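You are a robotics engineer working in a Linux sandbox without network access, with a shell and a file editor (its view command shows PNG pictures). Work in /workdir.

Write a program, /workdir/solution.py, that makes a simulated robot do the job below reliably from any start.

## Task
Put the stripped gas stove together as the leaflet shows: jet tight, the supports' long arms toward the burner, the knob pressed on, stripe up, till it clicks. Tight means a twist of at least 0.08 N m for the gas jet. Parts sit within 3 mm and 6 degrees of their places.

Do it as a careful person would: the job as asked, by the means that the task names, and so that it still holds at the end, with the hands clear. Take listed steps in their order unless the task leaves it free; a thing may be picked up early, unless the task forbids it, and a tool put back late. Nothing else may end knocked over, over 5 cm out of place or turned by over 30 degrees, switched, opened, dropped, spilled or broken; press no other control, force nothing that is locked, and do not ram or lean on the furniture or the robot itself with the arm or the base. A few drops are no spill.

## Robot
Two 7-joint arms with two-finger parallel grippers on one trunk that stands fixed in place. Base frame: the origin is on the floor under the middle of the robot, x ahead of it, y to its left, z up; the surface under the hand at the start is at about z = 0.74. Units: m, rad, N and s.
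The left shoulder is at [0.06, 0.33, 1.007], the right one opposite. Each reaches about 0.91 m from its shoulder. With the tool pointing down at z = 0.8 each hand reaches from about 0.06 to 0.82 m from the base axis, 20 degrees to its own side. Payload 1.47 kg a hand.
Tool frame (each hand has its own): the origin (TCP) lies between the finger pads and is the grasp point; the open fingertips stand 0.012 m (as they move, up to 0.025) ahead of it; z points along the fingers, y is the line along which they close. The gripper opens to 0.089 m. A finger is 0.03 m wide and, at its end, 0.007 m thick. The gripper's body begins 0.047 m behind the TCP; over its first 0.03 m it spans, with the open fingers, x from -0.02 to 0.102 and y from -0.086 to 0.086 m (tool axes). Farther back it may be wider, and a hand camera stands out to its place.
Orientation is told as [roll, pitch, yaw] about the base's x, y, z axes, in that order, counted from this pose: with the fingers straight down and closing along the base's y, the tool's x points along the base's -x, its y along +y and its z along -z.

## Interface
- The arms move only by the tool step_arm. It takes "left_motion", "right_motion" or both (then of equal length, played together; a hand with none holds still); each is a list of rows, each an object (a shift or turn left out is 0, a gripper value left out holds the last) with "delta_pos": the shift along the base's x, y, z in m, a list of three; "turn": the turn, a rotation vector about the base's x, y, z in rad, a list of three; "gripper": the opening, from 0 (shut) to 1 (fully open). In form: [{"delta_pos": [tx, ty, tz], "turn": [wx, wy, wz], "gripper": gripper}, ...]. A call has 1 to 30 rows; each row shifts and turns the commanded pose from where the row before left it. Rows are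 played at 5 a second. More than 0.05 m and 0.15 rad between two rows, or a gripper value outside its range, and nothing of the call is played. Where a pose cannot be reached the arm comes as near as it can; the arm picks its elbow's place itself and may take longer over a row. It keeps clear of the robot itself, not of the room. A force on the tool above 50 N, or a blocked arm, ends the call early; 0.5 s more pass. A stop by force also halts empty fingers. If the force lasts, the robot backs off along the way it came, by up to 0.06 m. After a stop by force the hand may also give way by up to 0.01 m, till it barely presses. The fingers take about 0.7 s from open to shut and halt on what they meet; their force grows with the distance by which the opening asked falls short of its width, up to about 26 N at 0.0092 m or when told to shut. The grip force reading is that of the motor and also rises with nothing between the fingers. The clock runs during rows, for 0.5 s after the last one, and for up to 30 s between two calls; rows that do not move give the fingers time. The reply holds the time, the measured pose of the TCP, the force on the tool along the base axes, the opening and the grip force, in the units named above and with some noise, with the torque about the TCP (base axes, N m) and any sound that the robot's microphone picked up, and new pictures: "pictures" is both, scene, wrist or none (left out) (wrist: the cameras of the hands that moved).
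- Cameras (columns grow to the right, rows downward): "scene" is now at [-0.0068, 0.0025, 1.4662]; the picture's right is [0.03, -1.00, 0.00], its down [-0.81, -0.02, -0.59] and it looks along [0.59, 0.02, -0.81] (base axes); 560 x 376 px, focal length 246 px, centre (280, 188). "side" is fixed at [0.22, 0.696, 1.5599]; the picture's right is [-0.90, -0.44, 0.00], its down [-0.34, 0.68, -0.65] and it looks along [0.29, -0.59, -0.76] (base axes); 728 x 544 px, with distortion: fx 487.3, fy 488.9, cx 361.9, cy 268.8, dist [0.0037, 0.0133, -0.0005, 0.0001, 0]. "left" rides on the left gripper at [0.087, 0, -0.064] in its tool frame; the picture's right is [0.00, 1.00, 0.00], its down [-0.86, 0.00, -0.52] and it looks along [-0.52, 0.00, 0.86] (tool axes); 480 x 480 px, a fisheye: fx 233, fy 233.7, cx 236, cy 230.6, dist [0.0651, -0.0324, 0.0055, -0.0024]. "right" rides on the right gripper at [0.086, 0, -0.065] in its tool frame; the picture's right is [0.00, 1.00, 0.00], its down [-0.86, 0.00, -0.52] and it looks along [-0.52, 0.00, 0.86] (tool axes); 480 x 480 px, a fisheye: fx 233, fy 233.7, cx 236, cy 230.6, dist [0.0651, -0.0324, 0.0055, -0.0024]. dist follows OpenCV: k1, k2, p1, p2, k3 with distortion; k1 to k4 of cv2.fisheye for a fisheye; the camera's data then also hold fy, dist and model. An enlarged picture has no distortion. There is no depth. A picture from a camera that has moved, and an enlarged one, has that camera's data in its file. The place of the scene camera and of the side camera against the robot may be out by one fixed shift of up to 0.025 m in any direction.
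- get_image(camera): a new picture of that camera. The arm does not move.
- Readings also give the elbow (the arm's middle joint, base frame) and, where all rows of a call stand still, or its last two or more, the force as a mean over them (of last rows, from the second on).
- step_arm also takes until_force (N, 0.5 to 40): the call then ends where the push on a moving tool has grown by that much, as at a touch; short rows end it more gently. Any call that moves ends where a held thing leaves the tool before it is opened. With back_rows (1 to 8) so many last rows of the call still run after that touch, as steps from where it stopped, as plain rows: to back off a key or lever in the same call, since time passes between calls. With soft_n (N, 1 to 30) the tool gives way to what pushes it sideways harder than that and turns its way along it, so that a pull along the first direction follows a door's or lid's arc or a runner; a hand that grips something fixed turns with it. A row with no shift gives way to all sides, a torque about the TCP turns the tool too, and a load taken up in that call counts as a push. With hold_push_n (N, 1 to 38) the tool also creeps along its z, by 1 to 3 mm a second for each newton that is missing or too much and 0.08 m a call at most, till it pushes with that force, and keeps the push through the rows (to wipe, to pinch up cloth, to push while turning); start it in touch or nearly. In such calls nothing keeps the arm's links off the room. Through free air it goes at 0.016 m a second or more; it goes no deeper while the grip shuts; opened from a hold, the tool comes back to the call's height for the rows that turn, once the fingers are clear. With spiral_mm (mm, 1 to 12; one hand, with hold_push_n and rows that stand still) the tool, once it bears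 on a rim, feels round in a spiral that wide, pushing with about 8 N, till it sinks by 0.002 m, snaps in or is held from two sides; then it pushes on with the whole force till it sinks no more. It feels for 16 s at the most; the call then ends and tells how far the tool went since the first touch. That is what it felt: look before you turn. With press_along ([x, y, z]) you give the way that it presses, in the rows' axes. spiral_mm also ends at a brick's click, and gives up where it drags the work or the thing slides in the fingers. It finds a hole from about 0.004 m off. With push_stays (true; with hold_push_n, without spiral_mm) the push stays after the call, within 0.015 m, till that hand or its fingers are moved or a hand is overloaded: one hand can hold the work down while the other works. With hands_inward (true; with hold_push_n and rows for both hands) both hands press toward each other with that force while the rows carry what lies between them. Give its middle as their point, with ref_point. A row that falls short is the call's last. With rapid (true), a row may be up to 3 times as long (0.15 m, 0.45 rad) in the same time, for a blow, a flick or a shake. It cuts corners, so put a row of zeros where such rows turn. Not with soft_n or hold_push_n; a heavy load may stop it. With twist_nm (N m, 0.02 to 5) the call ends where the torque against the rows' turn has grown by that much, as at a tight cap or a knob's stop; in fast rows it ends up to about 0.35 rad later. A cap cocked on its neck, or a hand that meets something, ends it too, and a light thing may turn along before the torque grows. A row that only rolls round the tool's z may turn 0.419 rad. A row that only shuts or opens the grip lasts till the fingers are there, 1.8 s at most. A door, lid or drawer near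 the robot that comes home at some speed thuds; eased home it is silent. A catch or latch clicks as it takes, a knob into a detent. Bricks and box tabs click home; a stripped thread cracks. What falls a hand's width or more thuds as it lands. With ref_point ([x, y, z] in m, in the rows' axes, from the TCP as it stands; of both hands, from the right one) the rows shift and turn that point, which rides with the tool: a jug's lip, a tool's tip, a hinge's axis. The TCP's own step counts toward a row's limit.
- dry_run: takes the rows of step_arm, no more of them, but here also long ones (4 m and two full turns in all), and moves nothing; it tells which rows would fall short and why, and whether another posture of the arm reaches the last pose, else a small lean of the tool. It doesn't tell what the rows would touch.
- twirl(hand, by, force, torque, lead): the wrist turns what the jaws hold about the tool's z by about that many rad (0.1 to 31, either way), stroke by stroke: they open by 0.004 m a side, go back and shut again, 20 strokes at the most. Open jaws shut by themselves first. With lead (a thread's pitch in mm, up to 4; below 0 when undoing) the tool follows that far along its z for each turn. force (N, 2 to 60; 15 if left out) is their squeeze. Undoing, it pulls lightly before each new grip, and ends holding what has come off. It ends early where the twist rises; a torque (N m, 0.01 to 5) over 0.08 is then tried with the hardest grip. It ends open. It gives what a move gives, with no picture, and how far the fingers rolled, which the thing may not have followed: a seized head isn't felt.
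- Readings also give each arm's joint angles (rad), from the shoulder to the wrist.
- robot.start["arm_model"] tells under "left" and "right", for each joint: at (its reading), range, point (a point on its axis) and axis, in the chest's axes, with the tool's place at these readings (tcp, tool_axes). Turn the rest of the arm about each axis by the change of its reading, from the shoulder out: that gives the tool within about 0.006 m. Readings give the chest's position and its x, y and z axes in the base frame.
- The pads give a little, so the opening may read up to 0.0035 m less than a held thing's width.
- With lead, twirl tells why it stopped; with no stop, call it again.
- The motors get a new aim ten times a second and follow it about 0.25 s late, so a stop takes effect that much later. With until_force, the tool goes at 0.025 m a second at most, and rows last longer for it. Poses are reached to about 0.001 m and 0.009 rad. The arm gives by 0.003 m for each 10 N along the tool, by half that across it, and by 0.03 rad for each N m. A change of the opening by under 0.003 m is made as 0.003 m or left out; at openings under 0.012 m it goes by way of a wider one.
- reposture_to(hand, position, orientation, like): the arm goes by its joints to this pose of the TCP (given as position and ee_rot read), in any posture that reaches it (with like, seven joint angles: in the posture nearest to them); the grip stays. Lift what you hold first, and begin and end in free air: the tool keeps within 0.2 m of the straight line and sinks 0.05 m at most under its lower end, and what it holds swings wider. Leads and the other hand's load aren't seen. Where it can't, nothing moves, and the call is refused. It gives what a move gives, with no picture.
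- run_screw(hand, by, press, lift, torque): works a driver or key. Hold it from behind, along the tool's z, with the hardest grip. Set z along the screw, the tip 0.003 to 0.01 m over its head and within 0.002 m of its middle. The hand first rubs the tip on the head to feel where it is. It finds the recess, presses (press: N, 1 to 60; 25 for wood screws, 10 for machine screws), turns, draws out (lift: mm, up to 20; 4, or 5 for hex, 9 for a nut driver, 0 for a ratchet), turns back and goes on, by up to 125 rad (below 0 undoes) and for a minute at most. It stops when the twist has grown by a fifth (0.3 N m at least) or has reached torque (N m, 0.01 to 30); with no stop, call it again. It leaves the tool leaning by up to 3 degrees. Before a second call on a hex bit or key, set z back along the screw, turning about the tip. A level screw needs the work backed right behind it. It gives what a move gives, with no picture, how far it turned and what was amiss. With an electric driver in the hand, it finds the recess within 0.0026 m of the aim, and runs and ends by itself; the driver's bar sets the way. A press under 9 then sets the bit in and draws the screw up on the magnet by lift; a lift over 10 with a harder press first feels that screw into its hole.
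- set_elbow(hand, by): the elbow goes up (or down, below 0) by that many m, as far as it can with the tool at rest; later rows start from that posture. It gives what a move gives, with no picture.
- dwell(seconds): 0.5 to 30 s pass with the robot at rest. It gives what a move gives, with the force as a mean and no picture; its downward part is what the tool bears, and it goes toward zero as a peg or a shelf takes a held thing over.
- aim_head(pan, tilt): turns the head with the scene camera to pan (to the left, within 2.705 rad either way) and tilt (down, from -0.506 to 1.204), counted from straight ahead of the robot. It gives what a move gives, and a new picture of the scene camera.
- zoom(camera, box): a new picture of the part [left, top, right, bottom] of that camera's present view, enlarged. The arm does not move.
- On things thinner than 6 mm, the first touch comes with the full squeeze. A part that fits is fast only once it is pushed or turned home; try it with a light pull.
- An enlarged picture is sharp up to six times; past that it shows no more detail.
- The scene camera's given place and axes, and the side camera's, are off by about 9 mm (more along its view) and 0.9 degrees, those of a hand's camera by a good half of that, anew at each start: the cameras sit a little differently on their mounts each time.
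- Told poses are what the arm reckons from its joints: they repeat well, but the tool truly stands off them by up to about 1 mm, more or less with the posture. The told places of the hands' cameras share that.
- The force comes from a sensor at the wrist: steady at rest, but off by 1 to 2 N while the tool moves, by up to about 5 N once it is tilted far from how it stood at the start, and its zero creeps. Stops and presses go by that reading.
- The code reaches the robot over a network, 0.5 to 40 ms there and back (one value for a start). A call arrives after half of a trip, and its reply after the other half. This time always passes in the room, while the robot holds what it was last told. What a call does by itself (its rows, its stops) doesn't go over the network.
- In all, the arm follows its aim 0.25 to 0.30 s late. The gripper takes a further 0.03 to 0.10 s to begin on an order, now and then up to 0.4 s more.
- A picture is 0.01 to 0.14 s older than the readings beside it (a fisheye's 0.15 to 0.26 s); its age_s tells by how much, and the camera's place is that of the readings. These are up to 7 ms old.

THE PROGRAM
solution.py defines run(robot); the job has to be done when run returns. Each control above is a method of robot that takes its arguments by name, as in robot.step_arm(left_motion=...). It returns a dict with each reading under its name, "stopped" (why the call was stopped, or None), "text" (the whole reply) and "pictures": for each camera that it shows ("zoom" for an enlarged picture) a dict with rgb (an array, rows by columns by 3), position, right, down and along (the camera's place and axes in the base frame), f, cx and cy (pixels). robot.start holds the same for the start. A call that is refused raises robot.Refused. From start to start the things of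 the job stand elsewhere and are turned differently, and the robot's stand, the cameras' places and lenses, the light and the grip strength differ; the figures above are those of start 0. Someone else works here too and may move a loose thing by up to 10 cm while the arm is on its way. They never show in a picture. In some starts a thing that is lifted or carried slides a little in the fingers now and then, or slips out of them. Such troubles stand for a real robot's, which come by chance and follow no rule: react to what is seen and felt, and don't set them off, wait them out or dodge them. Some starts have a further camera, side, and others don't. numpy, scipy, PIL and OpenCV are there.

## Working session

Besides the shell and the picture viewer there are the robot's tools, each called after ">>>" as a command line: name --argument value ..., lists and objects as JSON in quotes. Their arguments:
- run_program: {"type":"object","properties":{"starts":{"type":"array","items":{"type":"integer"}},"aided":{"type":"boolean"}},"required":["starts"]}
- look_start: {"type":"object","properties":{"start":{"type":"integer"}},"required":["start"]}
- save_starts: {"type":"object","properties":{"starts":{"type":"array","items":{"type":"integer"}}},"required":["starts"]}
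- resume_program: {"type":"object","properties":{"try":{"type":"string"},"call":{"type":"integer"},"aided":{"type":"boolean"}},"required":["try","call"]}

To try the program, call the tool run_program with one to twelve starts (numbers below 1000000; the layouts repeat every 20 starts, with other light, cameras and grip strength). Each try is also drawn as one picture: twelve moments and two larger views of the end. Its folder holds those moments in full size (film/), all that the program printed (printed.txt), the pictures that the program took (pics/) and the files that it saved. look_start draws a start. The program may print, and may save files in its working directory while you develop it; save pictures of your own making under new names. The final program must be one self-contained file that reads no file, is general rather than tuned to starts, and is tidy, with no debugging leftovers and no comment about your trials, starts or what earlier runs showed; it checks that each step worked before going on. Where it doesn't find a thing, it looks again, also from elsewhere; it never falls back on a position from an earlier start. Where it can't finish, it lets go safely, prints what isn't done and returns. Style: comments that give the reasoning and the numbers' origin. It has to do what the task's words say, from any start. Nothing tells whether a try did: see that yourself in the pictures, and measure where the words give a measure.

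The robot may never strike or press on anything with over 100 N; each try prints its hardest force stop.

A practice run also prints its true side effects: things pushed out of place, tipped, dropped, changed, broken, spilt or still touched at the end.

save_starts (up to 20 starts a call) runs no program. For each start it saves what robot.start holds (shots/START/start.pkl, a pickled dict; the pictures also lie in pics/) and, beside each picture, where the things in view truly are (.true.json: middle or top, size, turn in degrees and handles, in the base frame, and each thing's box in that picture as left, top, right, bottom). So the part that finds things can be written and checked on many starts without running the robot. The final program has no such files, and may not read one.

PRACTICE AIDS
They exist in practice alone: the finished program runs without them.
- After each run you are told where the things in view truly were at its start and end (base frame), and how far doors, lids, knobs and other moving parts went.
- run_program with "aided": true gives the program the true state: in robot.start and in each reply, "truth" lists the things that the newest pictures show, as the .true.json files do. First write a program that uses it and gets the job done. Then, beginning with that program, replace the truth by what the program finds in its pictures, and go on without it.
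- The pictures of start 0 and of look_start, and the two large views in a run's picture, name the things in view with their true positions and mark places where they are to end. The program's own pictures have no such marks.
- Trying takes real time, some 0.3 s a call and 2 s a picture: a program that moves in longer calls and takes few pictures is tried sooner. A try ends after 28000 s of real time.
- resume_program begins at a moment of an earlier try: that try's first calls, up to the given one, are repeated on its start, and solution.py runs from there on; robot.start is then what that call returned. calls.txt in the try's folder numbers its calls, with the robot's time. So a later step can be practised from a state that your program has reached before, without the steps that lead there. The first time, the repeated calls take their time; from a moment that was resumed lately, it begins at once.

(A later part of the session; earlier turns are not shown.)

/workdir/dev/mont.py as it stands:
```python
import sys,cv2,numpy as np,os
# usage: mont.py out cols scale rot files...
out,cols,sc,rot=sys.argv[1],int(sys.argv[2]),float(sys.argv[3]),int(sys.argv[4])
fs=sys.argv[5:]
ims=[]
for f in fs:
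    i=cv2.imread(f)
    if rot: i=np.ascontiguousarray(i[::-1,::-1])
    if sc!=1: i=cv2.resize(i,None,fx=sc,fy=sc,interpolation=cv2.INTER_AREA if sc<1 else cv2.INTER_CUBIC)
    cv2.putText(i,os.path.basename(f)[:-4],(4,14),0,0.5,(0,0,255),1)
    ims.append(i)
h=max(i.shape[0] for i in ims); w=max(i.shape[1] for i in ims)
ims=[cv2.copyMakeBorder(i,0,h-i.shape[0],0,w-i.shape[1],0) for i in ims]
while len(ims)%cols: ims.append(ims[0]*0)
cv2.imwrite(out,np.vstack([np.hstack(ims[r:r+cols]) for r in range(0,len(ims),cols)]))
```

>>> run_program --starts '[8,14,19,15]' --aided true

```text
start 8: the program ran to its end; ended at 112 s after 119 calls; force stops 0; side effects: none; picture: runs/007_start8/film.png
truly, at the start (base frame, m): stripped gas stove middle [0.481, 0.14, 0.779], turned -90.0 degrees; spark igniter middle [0.333, 0.395, 0.78], turned -88.0 degrees; drip pan middle [0.551, 0.458, 0.754], turned -86.0 degrees; burner cup middle [0.497, -0.333, 0.766], turned -23.0 degrees; burner crown middle [0.329, 0.53, 0.756], turned -88.0 degrees; burner cap middle [0.378, -0.311, 0.748], turned 163.0 degrees; canister bay cover middle [0.521, -0.107, 0.753], turned -90.0 degrees; pan support middle [0.524, -0.204, 0.775], turned -99.0 degrees; pan support middle [0.564, -0.21, 0.775], turned -99.0 degrees; pan support middle [0.603, -0.217, 0.775], turned -99.0 degrees; pan support middle [0.643, -0.223, 0.775], turned -99.0 degrees; gas jet middle [0.331, 0.445, 0.757], turned -88.0 degrees; gas knob middle [0.309, -0.116, 0.768], turned -86.0 degrees; support rack middle [0.583, -0.22, 0.751], turned -99.0 degrees; knob rest middle [0.314, -0.116, 0.746], turned -86.0 degrees; heat cover middle [0.542, -0.5, 0.751], turned -90.0 degrees
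truly, at the end (base frame, m): stripped gas stove middle [0.481, 0.14, 0.779], turned -90.0 degrees; spark igniter middle [0.333, 0.395, 0.78], turned -88.0 degrees; drip pan middle [0.551, 0.458, 0.754], turned -86.0 degrees; burner cup middle [0.497, -0.333, 0.766], turned -23.0 degrees; burner crown middle [0.329, 0.53, 0.756], turned -88.0 degrees; burner cap middle [0.378, -0.311, 0.748], turned 163.0 degrees; canister bay cover middle [0.521, -0.107, 0.753], turned -90.0 degrees; pan support middle [0.524, -0.204, 0.775], turned -99.0 degrees; pan support middle [0.564, -0.21, 0.775], turned -99.0 degrees; pan support middle [0.603, -0.217, 0.775], turned -99.0 degrees; pan support middle [0.643, -0.223, 0.775], turned -99.0 degrees; gas jet middle [0.331, 0.445, 0.757], turned -88.0 degrees; gas knob middle [0.309, -0.116, 0.768], turned -86.0 degrees; knob rest middle [0.314, -0.116, 0.746], turned -86.0 degrees; support rack middle [0.583, -0.22, 0.751], turned -99.0 degrees; burner parts board middle [0.331, 0.47, 0.753], turned -88.0 degrees

start 14: the program ran to its end; ended at 109 s after 119 calls; force stops 0; side effects: none; picture: runs/007_start14/film.png
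truly, at the start (base frame, m): stripped gas stove middle [0.531, 0.14, 0.779], turned -90.0 degrees; spark igniter middle [0.379, 0.375, 0.78], turned -92.0 degrees; drip pan middle [0.611, 0.463, 0.754], turned -174.0 degrees; burner cup middle [0.374, -0.375, 0.766], turned -33.0 degrees; burner crown middle [0.383, 0.51, 0.756], turned -92.0 degrees; burner cap middle [0.611, -0.349, 0.748], turned 23.0 degrees; canister bay cover middle [0.554, -0.115, 0.753], turned -90.0 degrees; pan support middle [0.525, -0.224, 0.775], turned -91.0 degrees; pan support middle [0.565, -0.225, 0.775], turned -91.0 degrees; pan support middle [0.605, -0.225, 0.775], turned -91.0 degrees; pan support middle [0.645, -0.226, 0.775], turned -91.0 degrees; gas jet middle [0.38, 0.425, 0.757], turned -92.0 degrees; gas knob middle [0.352, -0.138, 0.768], turned -96.0 degrees; support rack middle [0.585, -0.232, 0.751], turned -91.0 degrees; knob rest middle [0.358, -0.139, 0.746], turned -96.0 degrees; heat cover middle [0.592, -0.5, 0.751], turned -90.0 degrees
truly, at the end (base frame, m): stripped gas stove middle [0.531, 0.14, 0.779], turned -90.0 degrees; spark igniter middle [0.379, 0.375, 0.78], turned -92.0 degrees; drip pan middle [0.611, 0.463, 0.754], turned -174.0 degrees; burner cup middle [0.374, -0.375, 0.766], turned -33.0 degrees; burner crown middle [0.383, 0.51, 0.756], turned -92.0 degrees; burner cap middle [0.611, -0.349, 0.748], turned 23.0 degrees; canister bay cover middle [0.554, -0.115, 0.753], turned -90.0 degrees; pan support middle [0.525, -0.224, 0.775], turned -91.0 degrees; pan support middle [0.565, -0.225, 0.775], turned -91.0 degrees; pan support middle [0.605, -0.225, 0.775], turned -91.0 degrees; pan support middle [0.645, -0.226, 0.775],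 turned -91.0 degrees; gas jet middle [0.38, 0.425, 0.757], turned -92.0 degrees; gas knob middle [0.352, -0.138, 0.768], turned -96.0 degrees; knob rest middle [0.358, -0.139, 0.746], turned -96.0 degrees; support rack middle [0.585, -0.232, 0.751], turned -91.0 degrees; burner parts board middle [0.381, 0.45, 0.753], turned -92.0 degrees
short right [ 0.38258238 -0.36032544  0.892     ] -2.1 0 [0.3667, -0.3623, 0.893] [-0.004, 0.002, -1.15] [-1.883, -2.021, 0.976, 2.543, 1.34, 2.271, 3.061]
short right [ 0.39099998 -0.37497292  0.892     ] -3.14 0 [0.3667, -0.3634, 0.8943] [-0.002, 0.004, -1.15] [-1.888, -2.016, 0.974, 2.541, 1.337, 2.269, 3.058]
short right [ 0.38233443 -0.38981679  0.892     ] -4.2 0 [0.3657, -0.3636, 0.8941] [0.0, 0.01, -1.159] [-1.892, -2.009, 0.974, 2.541, 1.333, 2.272, 3.06]
short right [ 0.36917774 -0.39130171  0.892     ] -5.0 0 [0.3655, -0.3649, 0.8951] [0.0, 0.01, -1.168] [-1.904, -2.016, 0.967, 2.539, 1.333, 2.283, 3.061]
short right [ 0.37356081 -0.33955177  0.90704426] -4.7 0.5 [0.3652, -0.3609, 0.8968] [-0.034, -0.026, -1.129] [-1.859, -2.021, 0.97, 2.531, 1.307, 2.248, 3.058]
short right [ 0.3385491  -0.37505646  0.90704426] -3.14 0.5 [0.3308, -0.3968, 0.8968] [-0.03, -0.024, 0.426] [-1.606, -1.562, 1.052, 2.695, 1.119, 1.751, 1.51]
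short right [ 0.37402823 -0.41045094  0.90704426] -1.57 0.5 [0.3665, -0.4319, 0.8969] [-0.029, -0.028, 1.995] [-1.693, -1.157, 1.131, 2.562, 1.018, 1.475, -0.026]
short right [ 0.40945095 -0.375       0.90704426] 0 0.5 [0.4024, -0.3951, 0.8969] [-0.035, -0.028, -2.716] [-1.525, -0.848, 1.187, 2.473, 0.817, 1.26, -1.286]
short right [ 0.29616083 -0.375       0.90872285] 0 -0.3 [0.3233, -0.395, 0.8983] [0.216, 0.48, -2.655] [0.173, -1.44, -0.92, 3.159, -1.012, 0.913, -0.211]
short right [ 0.37393801 -0.29716085  0.90872285] -1.57 -0.3 [0.4011, -0.3172, 0.8974] [0.218, 0.482, 2.06] [0.552, -0.232, -0.213, 2.524, -0.62, 1.107, 1.843]
short right [ 0.4533999  -0.37487354  0.9946    ] -3.14 0 [0.481, -0.3957, 0.9846] [0.077, 0.213, 0.44] [0.288, 0.026, -0.421, 1.932, -0.04, 1.407, 2.588]
short right [ 0.37393677 -0.29560003  0.9946    ] -1.57 0 [0.4011, -0.3163, 0.9845] [0.078, 0.209, 2.009] [0.571, -0.466, -0.337, 2.41, -0.391, 1.243, 1.552]
short right [ 0.2946 -0.375   0.9946] 0 0 [0.3221, -0.3953, 0.9842] [0.073, 0.211, -2.7] [0.674, -1.279, -0.679, 2.712, -0.714, 1.407, -0.021]
short right [ 0.36 -0.25  1.  ] 0 0.3 [0.3869, -0.2719, 0.9894] [-0.045, -0.061, -2.712] [1.126, -0.644, -0.789, 2.354, -0.403, 1.356, 0.136]

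start 19: the program ran to its end; ended at 94 s after 119 calls; force stops 0; side effects: none; picture: runs/007_start19/film.png
truly, at the start (base frame, m): stripped gas stove middle [0.531, 0.09, 0.779], turned -90.0 degrees; spark igniter middle [0.376, 0.337, 0.78], turned -86.0 degrees; drip pan middle [0.584, 0.412, 0.754], turned -70.0 degrees; burner cup middle [0.451, -0.233, 0.766], turned -102.0 degrees; burner crown middle [0.367, 0.471, 0.756], turned -86.0 degrees; burner cap middle [0.338, -0.048, 0.748], turned -77.0 degrees; canister bay cover middle [0.525, -0.132, 0.753], turned -90.0 degrees; pan support middle [0.574, -0.247, 0.775], turned -93.0 degrees; pan support middle [0.614, -0.249, 0.775], turned -93.0 degrees; pan support middle [0.654, -0.251, 0.775], turned -93.0 degrees; pan support middle [0.694, -0.252, 0.775], turned -93.0 degrees; gas jet middle [0.373, 0.387, 0.757], turned -86.0 degrees; gas knob middle [0.36, -0.234, 0.768], turned -94.0 degrees; knob rest middle [0.365, -0.234, 0.746], turned -94.0 degrees; support rack middle [0.634, -0.257, 0.751], turned -93.0 degrees; heat cover middle [0.592, -0.55, 0.751], turned -90.0 degrees
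truly, at the end (base frame, m): stripped gas stove middle [0.531, 0.09, 0.779], turned -90.0 degrees; spark igniter middle [0.376, 0.337, 0.78], turned -86.0 degrees; drip pan middle [0.584, 0.412, 0.754], turned -70.0 degrees; burner cup middle [0.451, -0.233, 0.766], turned -102.0 degrees; burner crown middle [0.367, 0.471, 0.756], turned -86.0 degrees; burner cap middle [0.338, -0.048, 0.748], turned -77.0 degrees; canister bay cover middle [0.525, -0.132, 0.753], turned -90.0 degrees; pan support middle [0.574, -0.247, 0.775], turned -93.0 degrees; pan support middle [0.614, -0.249, 0.775], turned -93.0 degrees; pan support middle [0.654, -0.251, 0.775], turned -93.0 degrees; pan support middle [0.694, -0.252, 0.775], turned -93.0 degrees; gas jet middle [0.373, 0.387, 0.757], turned -86.0 degrees; gas knob middle [0.36, -0.234, 0.768], turned -94.0 degrees; knob rest middle [0.365, -0.234, 0.746], turned -94.0 degrees; support rack middle [0.634, -0.257, 0.751], turned -93.0 degrees; burner parts board middle [0.371, 0.412, 0.753], turned -86.0 degrees
short right [ 0.44254129 -0.21825381  0.892     ] -1.05 0 [0.4388, -0.2241, 0.8918] [-0.005, 0.0, -0.653] [-1.712, -2.014, 0.967, 2.288, 1.545, 2.302, 3.061]
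short right [ 0.45958238 -0.21832544  0.892     ] -2.1 0 [0.4388, -0.2242, 0.8923] [-0.003, 0.002, -0.653] [-1.714, -2.009, 0.967, 2.288, 1.543, 2.302, 3.06]
short right [ 0.46799998 -0.23297292  0.892     ] -3.14 0 [0.4388, -0.2242, 0.8923] [-0.003, 0.002, -0.653] [-1.714, -2.009, 0.967, 2.288, 1.543, 2.302, 3.06]
short right [ 0.45933443 -0.24781679  0.892     ] -4.2 0 [0.4391, -0.2256, 0.8923] [-0.003, 0.002, -0.653] [-1.716, -2.009, 0.967, 2.288, 1.541, 2.3, 3.056]
short right [ 0.44617774 -0.24930171  0.892     ] -5.0 0 [0.4383, -0.2268, 0.8932] [-0.004, 0.002, -0.661] [-1.724, -2.018, 0.958, 2.29, 1.543, 2.313, 3.06]
short right [ 0.45056081 -0.19755177  0.90704426] -4.7 0.5 [0.4431, -0.1749, 0.9076] [-0.473, -0.171, -0.325] [-1.454, -1.918, 1.084, 2.019, 1.171, 1.981, 3.044]
short right [ 0.4155491  -0.23305646  0.90704426] -3.14 0.5 [0.4311, -0.1877, 0.908] [-0.473, -0.171, 0.197] [-1.208, -1.965, 1.154, 2.316, 1.26, 1.749, 2.569]
short right [ 0.45102823 -0.26845094  0.90704426] -1.57 0.5 [0.4312, -0.1874, 0.9082] [-0.473, -0.171, 0.197] [-1.208, -1.965, 1.154, 2.314, 1.26, 1.749, 2.571]
short right [ 0.48645095 -0.233       0.90704426] 0 0.5 [0.4312, -0.1874, 0.9082] [-0.473, -0.171, 0.197] [-1.208, -1.965, 1.154, 2.314, 1.26, 1.749, 2.571]
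short right [ 0.37316083 -0.233       0.90872285] 0 -0.3 [0.4312, -0.1874, 0.9082] [-0.473, -0.171, 0.197] [-1.208, -1.965, 1.154, 2.314, 1.26, 1.749, 2.571]
short right [ 0.45093801 -0.15516085  0.90872285] -1.57 -0.3 [0.4589, -0.1608, 0.9092] [-0.473, -0.173, -0.353] [-1.599, -2.018, 0.948, 1.913, 1.274, 2.131, 3.063]
short right [ 0.5303999  -0.23287354  0.9946    ] -3.14 0 [0.4588, -0.1621, 0.9108] [-0.468, -0.17, -0.367] [-1.616, -2.021, 0.932, 1.909, 1.279, 2.15, 3.061]
short right [ 0.45093677 -0.15360003  0.9946    ] -1.57 0 [0.4284, -0.1322, 0.9107] [-0.473, -0.167, 0.246] [-1.216, -2.012, 1.086, 2.203, 1.295, 1.85, 2.63]
short right [ 0.3716 -0.233   0.9946] 0 0 [0.4284, -0.1322, 0.9107] [-0.473, -0.167, 0.244] [-1.216, -2.012, 1.086, 2.203, 1.295, 1.85, 2.63]
short right [ 0.36 -0.25  1.  ] 0 0.3 [0.4162, -0.1487, 0.9163] [-0.391, 0.125, 0.251] [-1.309, -1.709, 1.164, 2.061, 1.073, 1.892, 2.494]

start 15: the program ran to its end; ended at 115 s after 119 calls; force stops 0; side effects: none; picture: runs/007_start15/film.png
truly, at the start (base frame, m): stripped gas stove middle [0.431, 0.19, 0.779], turned -90.0 degrees; spark igniter middle [0.285, 0.447, 0.78], turned -87.0 degrees; drip pan middle [0.472, 0.508, 0.754], turned -172.0 degrees; burner cup middle [0.351, -0.326, 0.766], turned -20.0 degrees; burner crown middle [0.277, 0.582, 0.756], turned -87.0 degrees; burner cap middle [0.265, -0.203, 0.748], turned 81.0 degrees; canister bay cover middle [0.5, -0.036, 0.753], turned -87.0 degrees; pan support middle [0.506, -0.181, 0.775], turned -93.0 degrees; pan support middle [0.545, -0.183, 0.775], turned -93.0 degrees; pan support middle [0.585, -0.186, 0.775], turned -93.0 degrees; pan support middle [0.625, -0.188, 0.775], turned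 -93.0 degrees; gas jet middle [0.282, 0.497, 0.757], turned -87.0 degrees; gas knob middle [0.351, -0.183, 0.768], turned -79.0 degrees; heat cover middle [0.492, -0.45, 0.751], turned -90.0 degrees; support rack middle [0.565, -0.191, 0.751], turned -93.0 degrees; knob rest middle [0.356, -0.182, 0.746], turned -79.0 degrees
truly, at the end (base frame, m): stripped gas stove middle [0.431, 0.19, 0.779], turned -90.0 degrees; spark igniter middle [0.285, 0.447, 0.78], turned -87.0 degrees; drip pan middle [0.472, 0.508, 0.754], turned -172.0 degrees; burner cup middle [0.351, -0.326, 0.766], turned -20.0 degrees; burner crown middle [0.277, 0.582, 0.756], turned -87.0 degrees; burner cap middle [0.265, -0.203, 0.748], turned 81.0 degrees; canister bay cover middle [0.5, -0.036, 0.753], turned -87.0 degrees; pan support middle [0.506, -0.181, 0.775], turned -93.0 degrees; pan support middle [0.545, -0.183, 0.775], turned -93.0 degrees; pan support middle [0.585, -0.186, 0.775], turned -93.0 degrees; pan support middle [0.625, -0.188, 0.775], turned -93.0 degrees; gas jet middle [0.282, 0.497, 0.757], turned -87.0 degrees; gas knob middle [0.351, -0.183, 0.768], turned -79.0 degrees; knob rest middle [0.356, -0.182, 0.746], turned -79.0 degrees; support rack middle [0.565, -0.191, 0.751], turned -93.0 degrees; heat cover middle [0.492, -0.45, 0.751], turned -90.0 degrees
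short left [0.35 0.5  1.1 ] 0 0 [0.3579, 0.2763, 1.037] [0.007, 0.19, 0.007] [3.065, 0.447, -2.951, 2.232, 0.093, 1.541, -3.061]
```

```bash
cd /workdir; ls runs; cat runs/*start8/printed.txt runs/*start14/printed.txt | cut -c1-250; cd runs/*start8;  python3 ../../dev/mont.py ../../view/m.png 6 0.66 0 st_0[0-5].png st_0[6-9].png st_1[01].png sw_0[0-5].png cup_0[0-5].png fin_*0_?.png cup_1[01].png
```

```text
002_start1
003_start17
004_start3
005_start3
006_start3
007_start14
007_start15
007_start19
007_start8
short right [ 0.38258238 -0.36032544  0.892     ] -2.1 0 [0.3667, -0.3623, 0.893] [-0.004, 0.002, -1.15] [-1.883, -2.021, 0.976, 2.543, 1.34, 2.271, 3.061]
short right [ 0.39099998 -0.37497292  0.892     ] -3.14 0 [0.3667, -0.3634, 0.8943] [-0.002, 0.004, -1.15] [-1.888, -2.016, 0.974, 2.541, 1.337, 2.269, 3.058]
short right [ 0.38233443 -0.38981679  0.892     ] -4.2 0 [0.3657, -0.3636, 0.8941] [0.0, 0.01, -1.159] [-1.892, -2.009, 0.974, 2.541, 1.333, 2.272, 3.06]
short right [ 0.36917774 -0.39130171  0.892     ] -5.0 0 [0.3655, -0.3649, 0.8951] [0.0, 0.01, -1.168] [-1.904, -2.016, 0.967, 2.539, 1.333, 2.283, 3.061]
short right [ 0.37356081 -0.33955177  0.90704426] -4.7 0.5 [0.3652, -0.3609, 0.8968] [-0.034, -0.026, -1.129] [-1.859, -2.021, 0.97, 2.531, 1.307, 2.248, 3.058]
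short right [ 0.3385491  -0.37505646  0.90704426] -3.14 0.5 [0.3308, -0.3968, 0.8968] [-0.03, -0.024, 0.426] [-1.606, -1.562, 1.052, 2.695, 1.119, 1.751, 1.51]
short right [ 0.37402823 -0.41045094  0.90704426] -1.57 0.5 [0.3665, -0.4319, 0.8969] [-0.029, -0.028, 1.995] [-1.693, -1.157, 1.131, 2.562, 1.018, 1.475, -0.026]
short right [ 0.40945095 -0.375       0.90704426] 0 0.5 [0.4024, -0.3951, 0.8969] [-0.035, -0.028, -2.716] [-1.525, -0.848, 1.187, 2.473, 0.817, 1.26, -1.286]
short right [ 0.29616083 -0.375       0.90872285] 0 -0.3 [0.3233, -0.395, 0.8983] [0.216, 0.48, -2.655] [0.173, -1.44, -0.92, 3.159, -1.012, 0.913, -0.211]
short right [ 0.37393801 -0.29716085  0.90872285] -1.57 -0.3 [0.4011, -0.3172, 0.8974] [0.218, 0.482, 2.06] [0.552, -0.232, -0.213, 2.524, -0.62, 1.107, 1.843]
short right [ 0.4533999  -0.37487354  0.9946    ] -3.14 0 [0.481, -0.3957, 0.9846] [0.077, 0.213, 0.44] [0.288, 0.026, -0.421, 1.932, -0.04, 1.407, 2.588]
short right [ 0.37393677 -0.29560003  0.9946    ] -1.57 0 [0.4011, -0.3163, 0.9845] [0.078, 0.209, 2.009] [0.571, -0.466, -0.337, 2.41, -0.391, 1.243, 1.552]
short right [ 0.2946 -0.375   0.9946] 0 0 [0.3221, -0.3953, 0.9842] [0.073, 0.211, -2.7] [0.674, -1.279, -0.679, 2.712, -0.714, 1.407, -0.021]
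short right [ 0.36 -0.25  1.  ] 0 0.3 [0.3869, -0.2719, 0.9894] [-0.045, -0.061, -2.712] [1.126, -0.644, -0.789, 2.354, -0.403, 1.356, 0.136]
```

```bash
cd /workdir; python3 -c "
import pickle,numpy as np
for s in range(20):
    d=pickle.load(open(f'shots/{s}/start.pkl','rb'))
    print(s,np.round(d['left_joint angles'],2),np.round(d['left_elbow'],2),np.round(d['right_joint angles'],2),np.round(d['right_elbow'],2), d['left_ee_rot'],d['right_ee_rot'])
for s in range(20):
    d=pickle.load(open(f'shots/{s}/start.pkl','rb'))
    o=[]
    for h in('left','right'):
        m=d['arm_model'][h]; C=np.array(d['chest axes']).T
        R=C@np.array(m['tool_axes']).T; p=np.array(d['chest position'])+C@m['tcp']
        c=d['pictures'][h]
        Rc=np.array([c['right'],c['down'],c['along']]).T
        o+=[np.round(R.T@(c['position']-d[h+'_position']),4),np.round((R.T@Rc)[:,2],4),np.round((R.T@Rc)[[0,2],0],4),c['f'],c['cx'],c['cy']]
    print(s,*o)
"
```

```text
0 [ 0.58 -0.19  0.1   1.95  0.02  1.39 -2.47] [0.05 0.33 1.3 ] [ 1.33 -0.7  -0.75  2.14 -0.45  1.56 -2.42] [ 0.06 -0.49  1.26] [0.0, 0.0, 0.002] [0.0, 0.0, 0.002]
1 [ 0.9  -0.33 -0.25  2.01 -0.08  1.45 -2.46] [0.04 0.38 1.3 ] [ 1.11 -0.66 -0.44  2.13 -0.26  1.62 -2.4 ] [ 0.02 -0.47  1.27] [0.0, 0.0, 0.0] [0.002, 0.002, 0.001]
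2 [ 0.69 -0.26 -0.24  2.   -0.06  1.4  -2.68] [0.05 0.36 1.3 ] [ 1.41 -0.51 -0.85  2.15 -0.39  1.36 -2.43] [ 0.08 -0.45  1.28] [0.0, 0.0, 0.0] [0.0, 0.0, 0.0]
3 [ 0.9  -0.32 -0.24  2.04 -0.08  1.42 -2.46] [0.04 0.37 1.3 ] [ 1.29 -0.77 -0.72  2.18 -0.48  1.59 -2.42] [ 0.04 -0.51  1.24] [0.0, 0.0, 0.002] [-0.003, -0.002, 0.0]
4 [ 0.08  0.11  0.41  1.74 -0.05  1.31 -2.64] [0.14 0.3  1.29] [ 1.1  -0.57 -0.43  2.09 -0.22  1.58 -2.41] [ 0.02 -0.45  1.28] [0.003, -0.002, -0.005] [0.002, 0.0, -0.002]
5 [ 0.67 -0.31 -0.25  2.01 -0.08  1.43 -2.7 ] [0.04 0.36 1.3 ] [ 1.48 -0.44 -0.88  2.05 -0.34  1.39 -2.43] [ 0.09 -0.43  1.29] [0.0, 0.0, 0.002] [-0.002, -0.002, 0.002]
6 [ 0.9  -0.58 -0.3   2.12 -0.17  1.59 -2.5 ] [-0.    0.43  1.28] [ 1.06 -0.36 -0.37  2.02 -0.13  1.46 -2.42] [ 0.05 -0.39  1.3 ] [0.0, 0.0, 0.002] [0.0, 0.0, 0.0]
7 [ 0.48 -0.09  0.04  1.91  0.    1.32 -2.62] [0.08 0.32 1.3 ] [ 1.16 -0.41 -0.92  2.05 -0.34  1.36 -2.79] [ 0.06 -0.43  1.29] [0.0, 0.0, 0.0] [0.0, 0.0, 0.002]
8 [ 0.7  -0.22 -0.03  1.96 -0.01  1.4  -2.47] [0.05 0.34 1.3 ] [ 1.52 -0.62 -1.09  2.09 -0.56  1.4  -2.51] [ 0.1  -0.48  1.26] [0.0, 0.0, 0.0] [0.0, -0.002, -0.002]
9 [ 0.91 -0.18 -0.4   2.05 -0.08  1.25 -2.61] [0.07 0.35 1.3 ] [ 1.41 -0.51 -0.87  2.2  -0.4   1.31 -2.42] [ 0.08 -0.45  1.28] [0.0, 0.0, 0.002] [0.0, 0.0, 0.002]
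10 [ 0.7  -0.23 -0.03  2.   -0.01  1.38 -2.47] [0.05 0.34 1.3 ] [ 1.29 -0.74 -0.74  2.2  -0.47  1.54 -2.43] [ 0.05 -0.5   1.25] [0.0, 0.0, 0.0] [0.0, 0.002, 0.0]
11 [ 1.06 -0.47 -0.39  2.04 -0.18  1.54 -2.43] [0.03 0.42 1.29] [ 1.4  -0.56 -0.86  2.21 -0.42  1.34 -2.42] [ 0.08 -0.46  1.27] [0.0, 0.0, 0.003] [-0.002, 0.0, 0.0]
12 [ 0.86 -0.26 -0.19  1.88 -0.05  1.52 -2.46] [0.05 0.36 1.3 ] [ 1.56 -0.78 -0.85  1.94 -0.56  1.75 -2.37] [ 0.1  -0.51  1.24] [0.0, -0.002, 0.0] [0.0, 0.0, 0.0]
13 [ 1.7  -0.41 -1.48  1.83 -0.42  1.37 -2.83] [0.13 0.44 1.28] [ 0.83 -0.3  -0.18  2.06 -0.05  1.38 -2.47] [ 0.04 -0.36  1.3 ] [0.0, -0.002, 0.002] [0.0, 0.0, 0.0]
14 [ 0.66 -0.25 -0.01  1.96 -0.    1.43 -2.49] [0.04 0.34 1.3 ] [-1.04 -0.64  0.81  2.25  0.46  1.39  2.71] [ 0.02 -0.18  1.26] [0.0, 0.0, 0.0] [0.0, 0.0, 0.0]
15 [ 0.7  -0.21 -0.03  1.85 -0.    1.5  -2.47] [0.05 0.34 1.31] [ 1.2  -0.52 -0.95  2.16 -0.43  1.33 -2.71] [ 0.06 -0.45  1.28] [0.0, 0.002, 0.002] [0.0, 0.0, 0.002]
16 [ 0.68 -0.25 -0.25  2.16 -0.06  1.23 -2.67] [0.05 0.35 1.3 ] [ 1.06 -0.45 -0.39  2.01 -0.17  1.55 -2.43] [ 0.04 -0.41  1.29] [0.0, 0.0, 0.0] [0.0, 0.0, 0.0]
17 [ 0.57 -0.1  -0.05  2.03 -0.    1.21 -2.62] [0.08 0.32 1.3 ] [ 1.26 -0.83 -0.68  2.18 -0.49  1.65 -2.43] [ 0.03 -0.52  1.24] [0.0, 0.0, 0.002] [0.0, 0.0, 0.002]
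18 [ 1.05 -0.44 -0.38  2.02 -0.16  1.53 -2.43] [0.04 0.41 1.29] [ 1.36 -0.63 -0.78  2.14 -0.43  1.49 -2.42] [ 0.07 -0.48  1.27] [0.0, 0.0, 0.0] [-0.002, -0.002, 0.002]
19 [ 0.7  -0.2  -0.02  1.96 -0.    1.38 -2.46] [0.05 0.34 1.31] [-1.12 -0.67  0.85  2.14  0.48  1.49  2.7 ] [ 0.03 -0.17  1.26] [0.0, -0.002, 0.0] [0.0, 0.0, 0.002]
0 [ 0.0861 -0.0001 -0.0647] [-0.5173  0.001   0.8559] [ 0.0009 -0.0006] 233.0 236.0 230.6 [ 0.0858  0.0008 -0.0649] [-0.5171  0.001   0.8559] [ 0.0008 -0.0007] 233.0 236.0 230.6
1 [ 0.0874  0.0004 -0.0651] [-5.160e-01  3.000e-04  8.566e-01] [ 0.0004 -0.    ] 233.0 236.0 230.6 [ 0.0875 -0.0003 -0.0649] [-5.158e-01  2.000e-04  8.566e-01] [0.0004 0.    ] 233.0 236.0 230.6
2 [ 0.0878  0.0003 -0.0655] [-5.188e-01 -1.000e-04  8.549e-01] [0.001  0.0007] 233.0 236.0 230.6 [ 0.0873 -0.0013 -0.0651] [-5.185e-01  1.000e-04  8.551e-01] [0.0012 0.0006] 233.0 236.0 230.6
3 [ 0.0866 -0.001  -0.0654] [-5.171e-01 -2.000e-04  8.559e-01] [-0.0004  0.    ] 233.0 236.0 230.6 [ 0.0855 -0.0008 -0.0651] [-5.173e-01 -2.000e-04  8.559e-01] [-0.0007 -0.0002] 233.0 236.0 230.6
4 [ 0.0861 -0.0009 -0.0653] [-5.174e-01  1.000e-04  8.557e-01] [0.001  0.0004] 233.0 236.0 230.6 [ 0.0854 -0.0006 -0.065 ] [-5.174e-01  3.000e-04  8.557e-01] [0.0009 0.0003] 233.0 236.0 230.6
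5 [ 0.0874  0.     -0.0653] [-0.5161  0.0019  0.8565] [-0.0005 -0.0026] 233.0 236.0 230.6 [ 0.0868 -0.001  -0.0648] [-0.5163  0.0019  0.8564] [-0.0005 -0.0025] 233.0 236.0 230.6
6 [ 0.0874  0.0011 -0.0655] [-0.5158 -0.001   0.8567] [-0.0007  0.0008] 233.0 236.0 230.6 [ 0.0879 -0.0005 -0.0654] [-5.159e-01 -7.000e-04  8.567e-01] [-0.0004  0.0006] 233.0 236.0 230.6
7 [ 0.0853 -0.0009 -0.0655] [-0.5184  0.001   0.8552] [ 0.0001 -0.0012] 233.0 236.0 230.6 [ 0.0849  0.0003 -0.065 ] [-0.5181  0.0011  0.8554] [ 0.0002 -0.0012] 233.0 236.0 230.6
8 [ 0.0878 -0.0006 -0.0654] [-5.166e-01 -5.000e-04  8.562e-01] [-0.0006  0.0002] 233.0 236.0 230.6 [ 0.0865 -0.0015 -0.065 ] [-5.166e-01 -7.000e-04  8.562e-01] [-0.0009  0.0003] 233.0 236.0 230.6
9 [ 0.0873  0.0002 -0.0653] [-5.175e-01  3.000e-04  8.557e-01] [0.0014 0.0005] 233.0 236.0 230.6 [ 0.0871 -0.0009 -0.065 ] [-5.173e-01  4.000e-04  8.558e-01] [0.0017 0.0006] 233.0 236.0 230.6
10 [ 0.085  -0.001  -0.0654] [-5.169e-01  2.000e-04  8.560e-01] [0.001  0.0003] 233.0 236.0 230.6 [ 0.0847  0.0005 -0.0652] [-5.172e-01  3.000e-04  8.559e-01] [0.0014 0.0004] 233.0 236.0 230.6
11 [ 0.0872 -0.0003 -0.0653] [-5.171e-01  7.000e-04  8.559e-01] [ 0.0007 -0.0004] 233.0 236.0 230.6 [ 0.0866 -0.0011 -0.065 ] [-5.172e-01  6.000e-04  8.559e-01] [ 0.0005 -0.0004] 233.0 236.0 230.6
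12 [ 0.0872 -0.0007 -0.0655] [-5.172e-01  7.000e-04  8.559e-01] [ 0.0006 -0.0004] 233.0 236.0 230.6 [ 0.0862 -0.0013 -0.065 ] [-5.17e-01  6.00e-04  8.56e-01] [ 0.0005 -0.0003] 233.0 236.0 230.6
13 [ 0.0863  0.0014 -0.0654] [-0.5176 -0.0009  0.8556] [-0.0006  0.0006] 233.0 236.0 230.6 [ 0.0875  0.0012 -0.065 ] [-5.174e-01 -7.000e-04  8.558e-01] [-0.0005  0.0006] 233.0 236.0 230.6
14 [ 0.0849 -0.0005 -0.0656] [-5.171e-01 -1.000e-04  8.559e-01] [-0.0003 -0.    ] 233.0 236.0 230.6 [ 0.0848  0.0007 -0.0653] [-0.5168 -0.      0.8562] [-0.0005 -0.0002] 233.0 236.0 230.6
15 [ 0.0873 -0.001  -0.0654] [-5.169e-01 -3.000e-04  8.561e-01] [-0.0005  0.    ] 233.0 236.0 230.6 [ 0.086  -0.0014 -0.0649] [-5.166e-01 -3.000e-04  8.562e-01] [-0.0006 -0.0001] 233.0 236.0 230.6
16 [ 0.087   0.001  -0.0657] [-5.173e-01 -5.000e-04  8.558e-01] [-0.0008  0.0001] 233.0 236.0 230.6 [ 0.0881 -0.0001 -0.0651] [-5.174e-01 -4.000e-04  8.558e-01] [-0.0008  0.    ] 233.0 236.0 230.6
17 [ 0.0853  0.0008 -0.0653] [-0.5176  0.      0.8556] [-0.0002 -0.0002] 233.0 236.0 230.6 [ 0.086   0.0013 -0.0653] [-5.175e-01 -2.000e-04  8.556e-01] [-0.0003  0.    ] 233.0 236.0 230.6
18 [ 0.0852 -0.0005 -0.0653] [-5.163e-01  8.000e-04  8.564e-01] [ 0.0006 -0.0006] 233.0 236.0 230.6 [ 0.0851  0.0004 -0.0651] [-0.5165  0.001   0.8563] [ 0.0005 -0.0008] 233.0 236.0 230.6
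19 [ 0.0857  0.0013 -0.0654] [-5.157e-01  5.000e-04  8.569e-01] [ 0.0006 -0.0002] 233.0 236.0 230.6 [ 0.0869  0.0015 -0.0651] [-5.159e-01  7.000e-04  8.566e-01] [ 0.0008 -0.0004] 233.0 236.0 230.6
```

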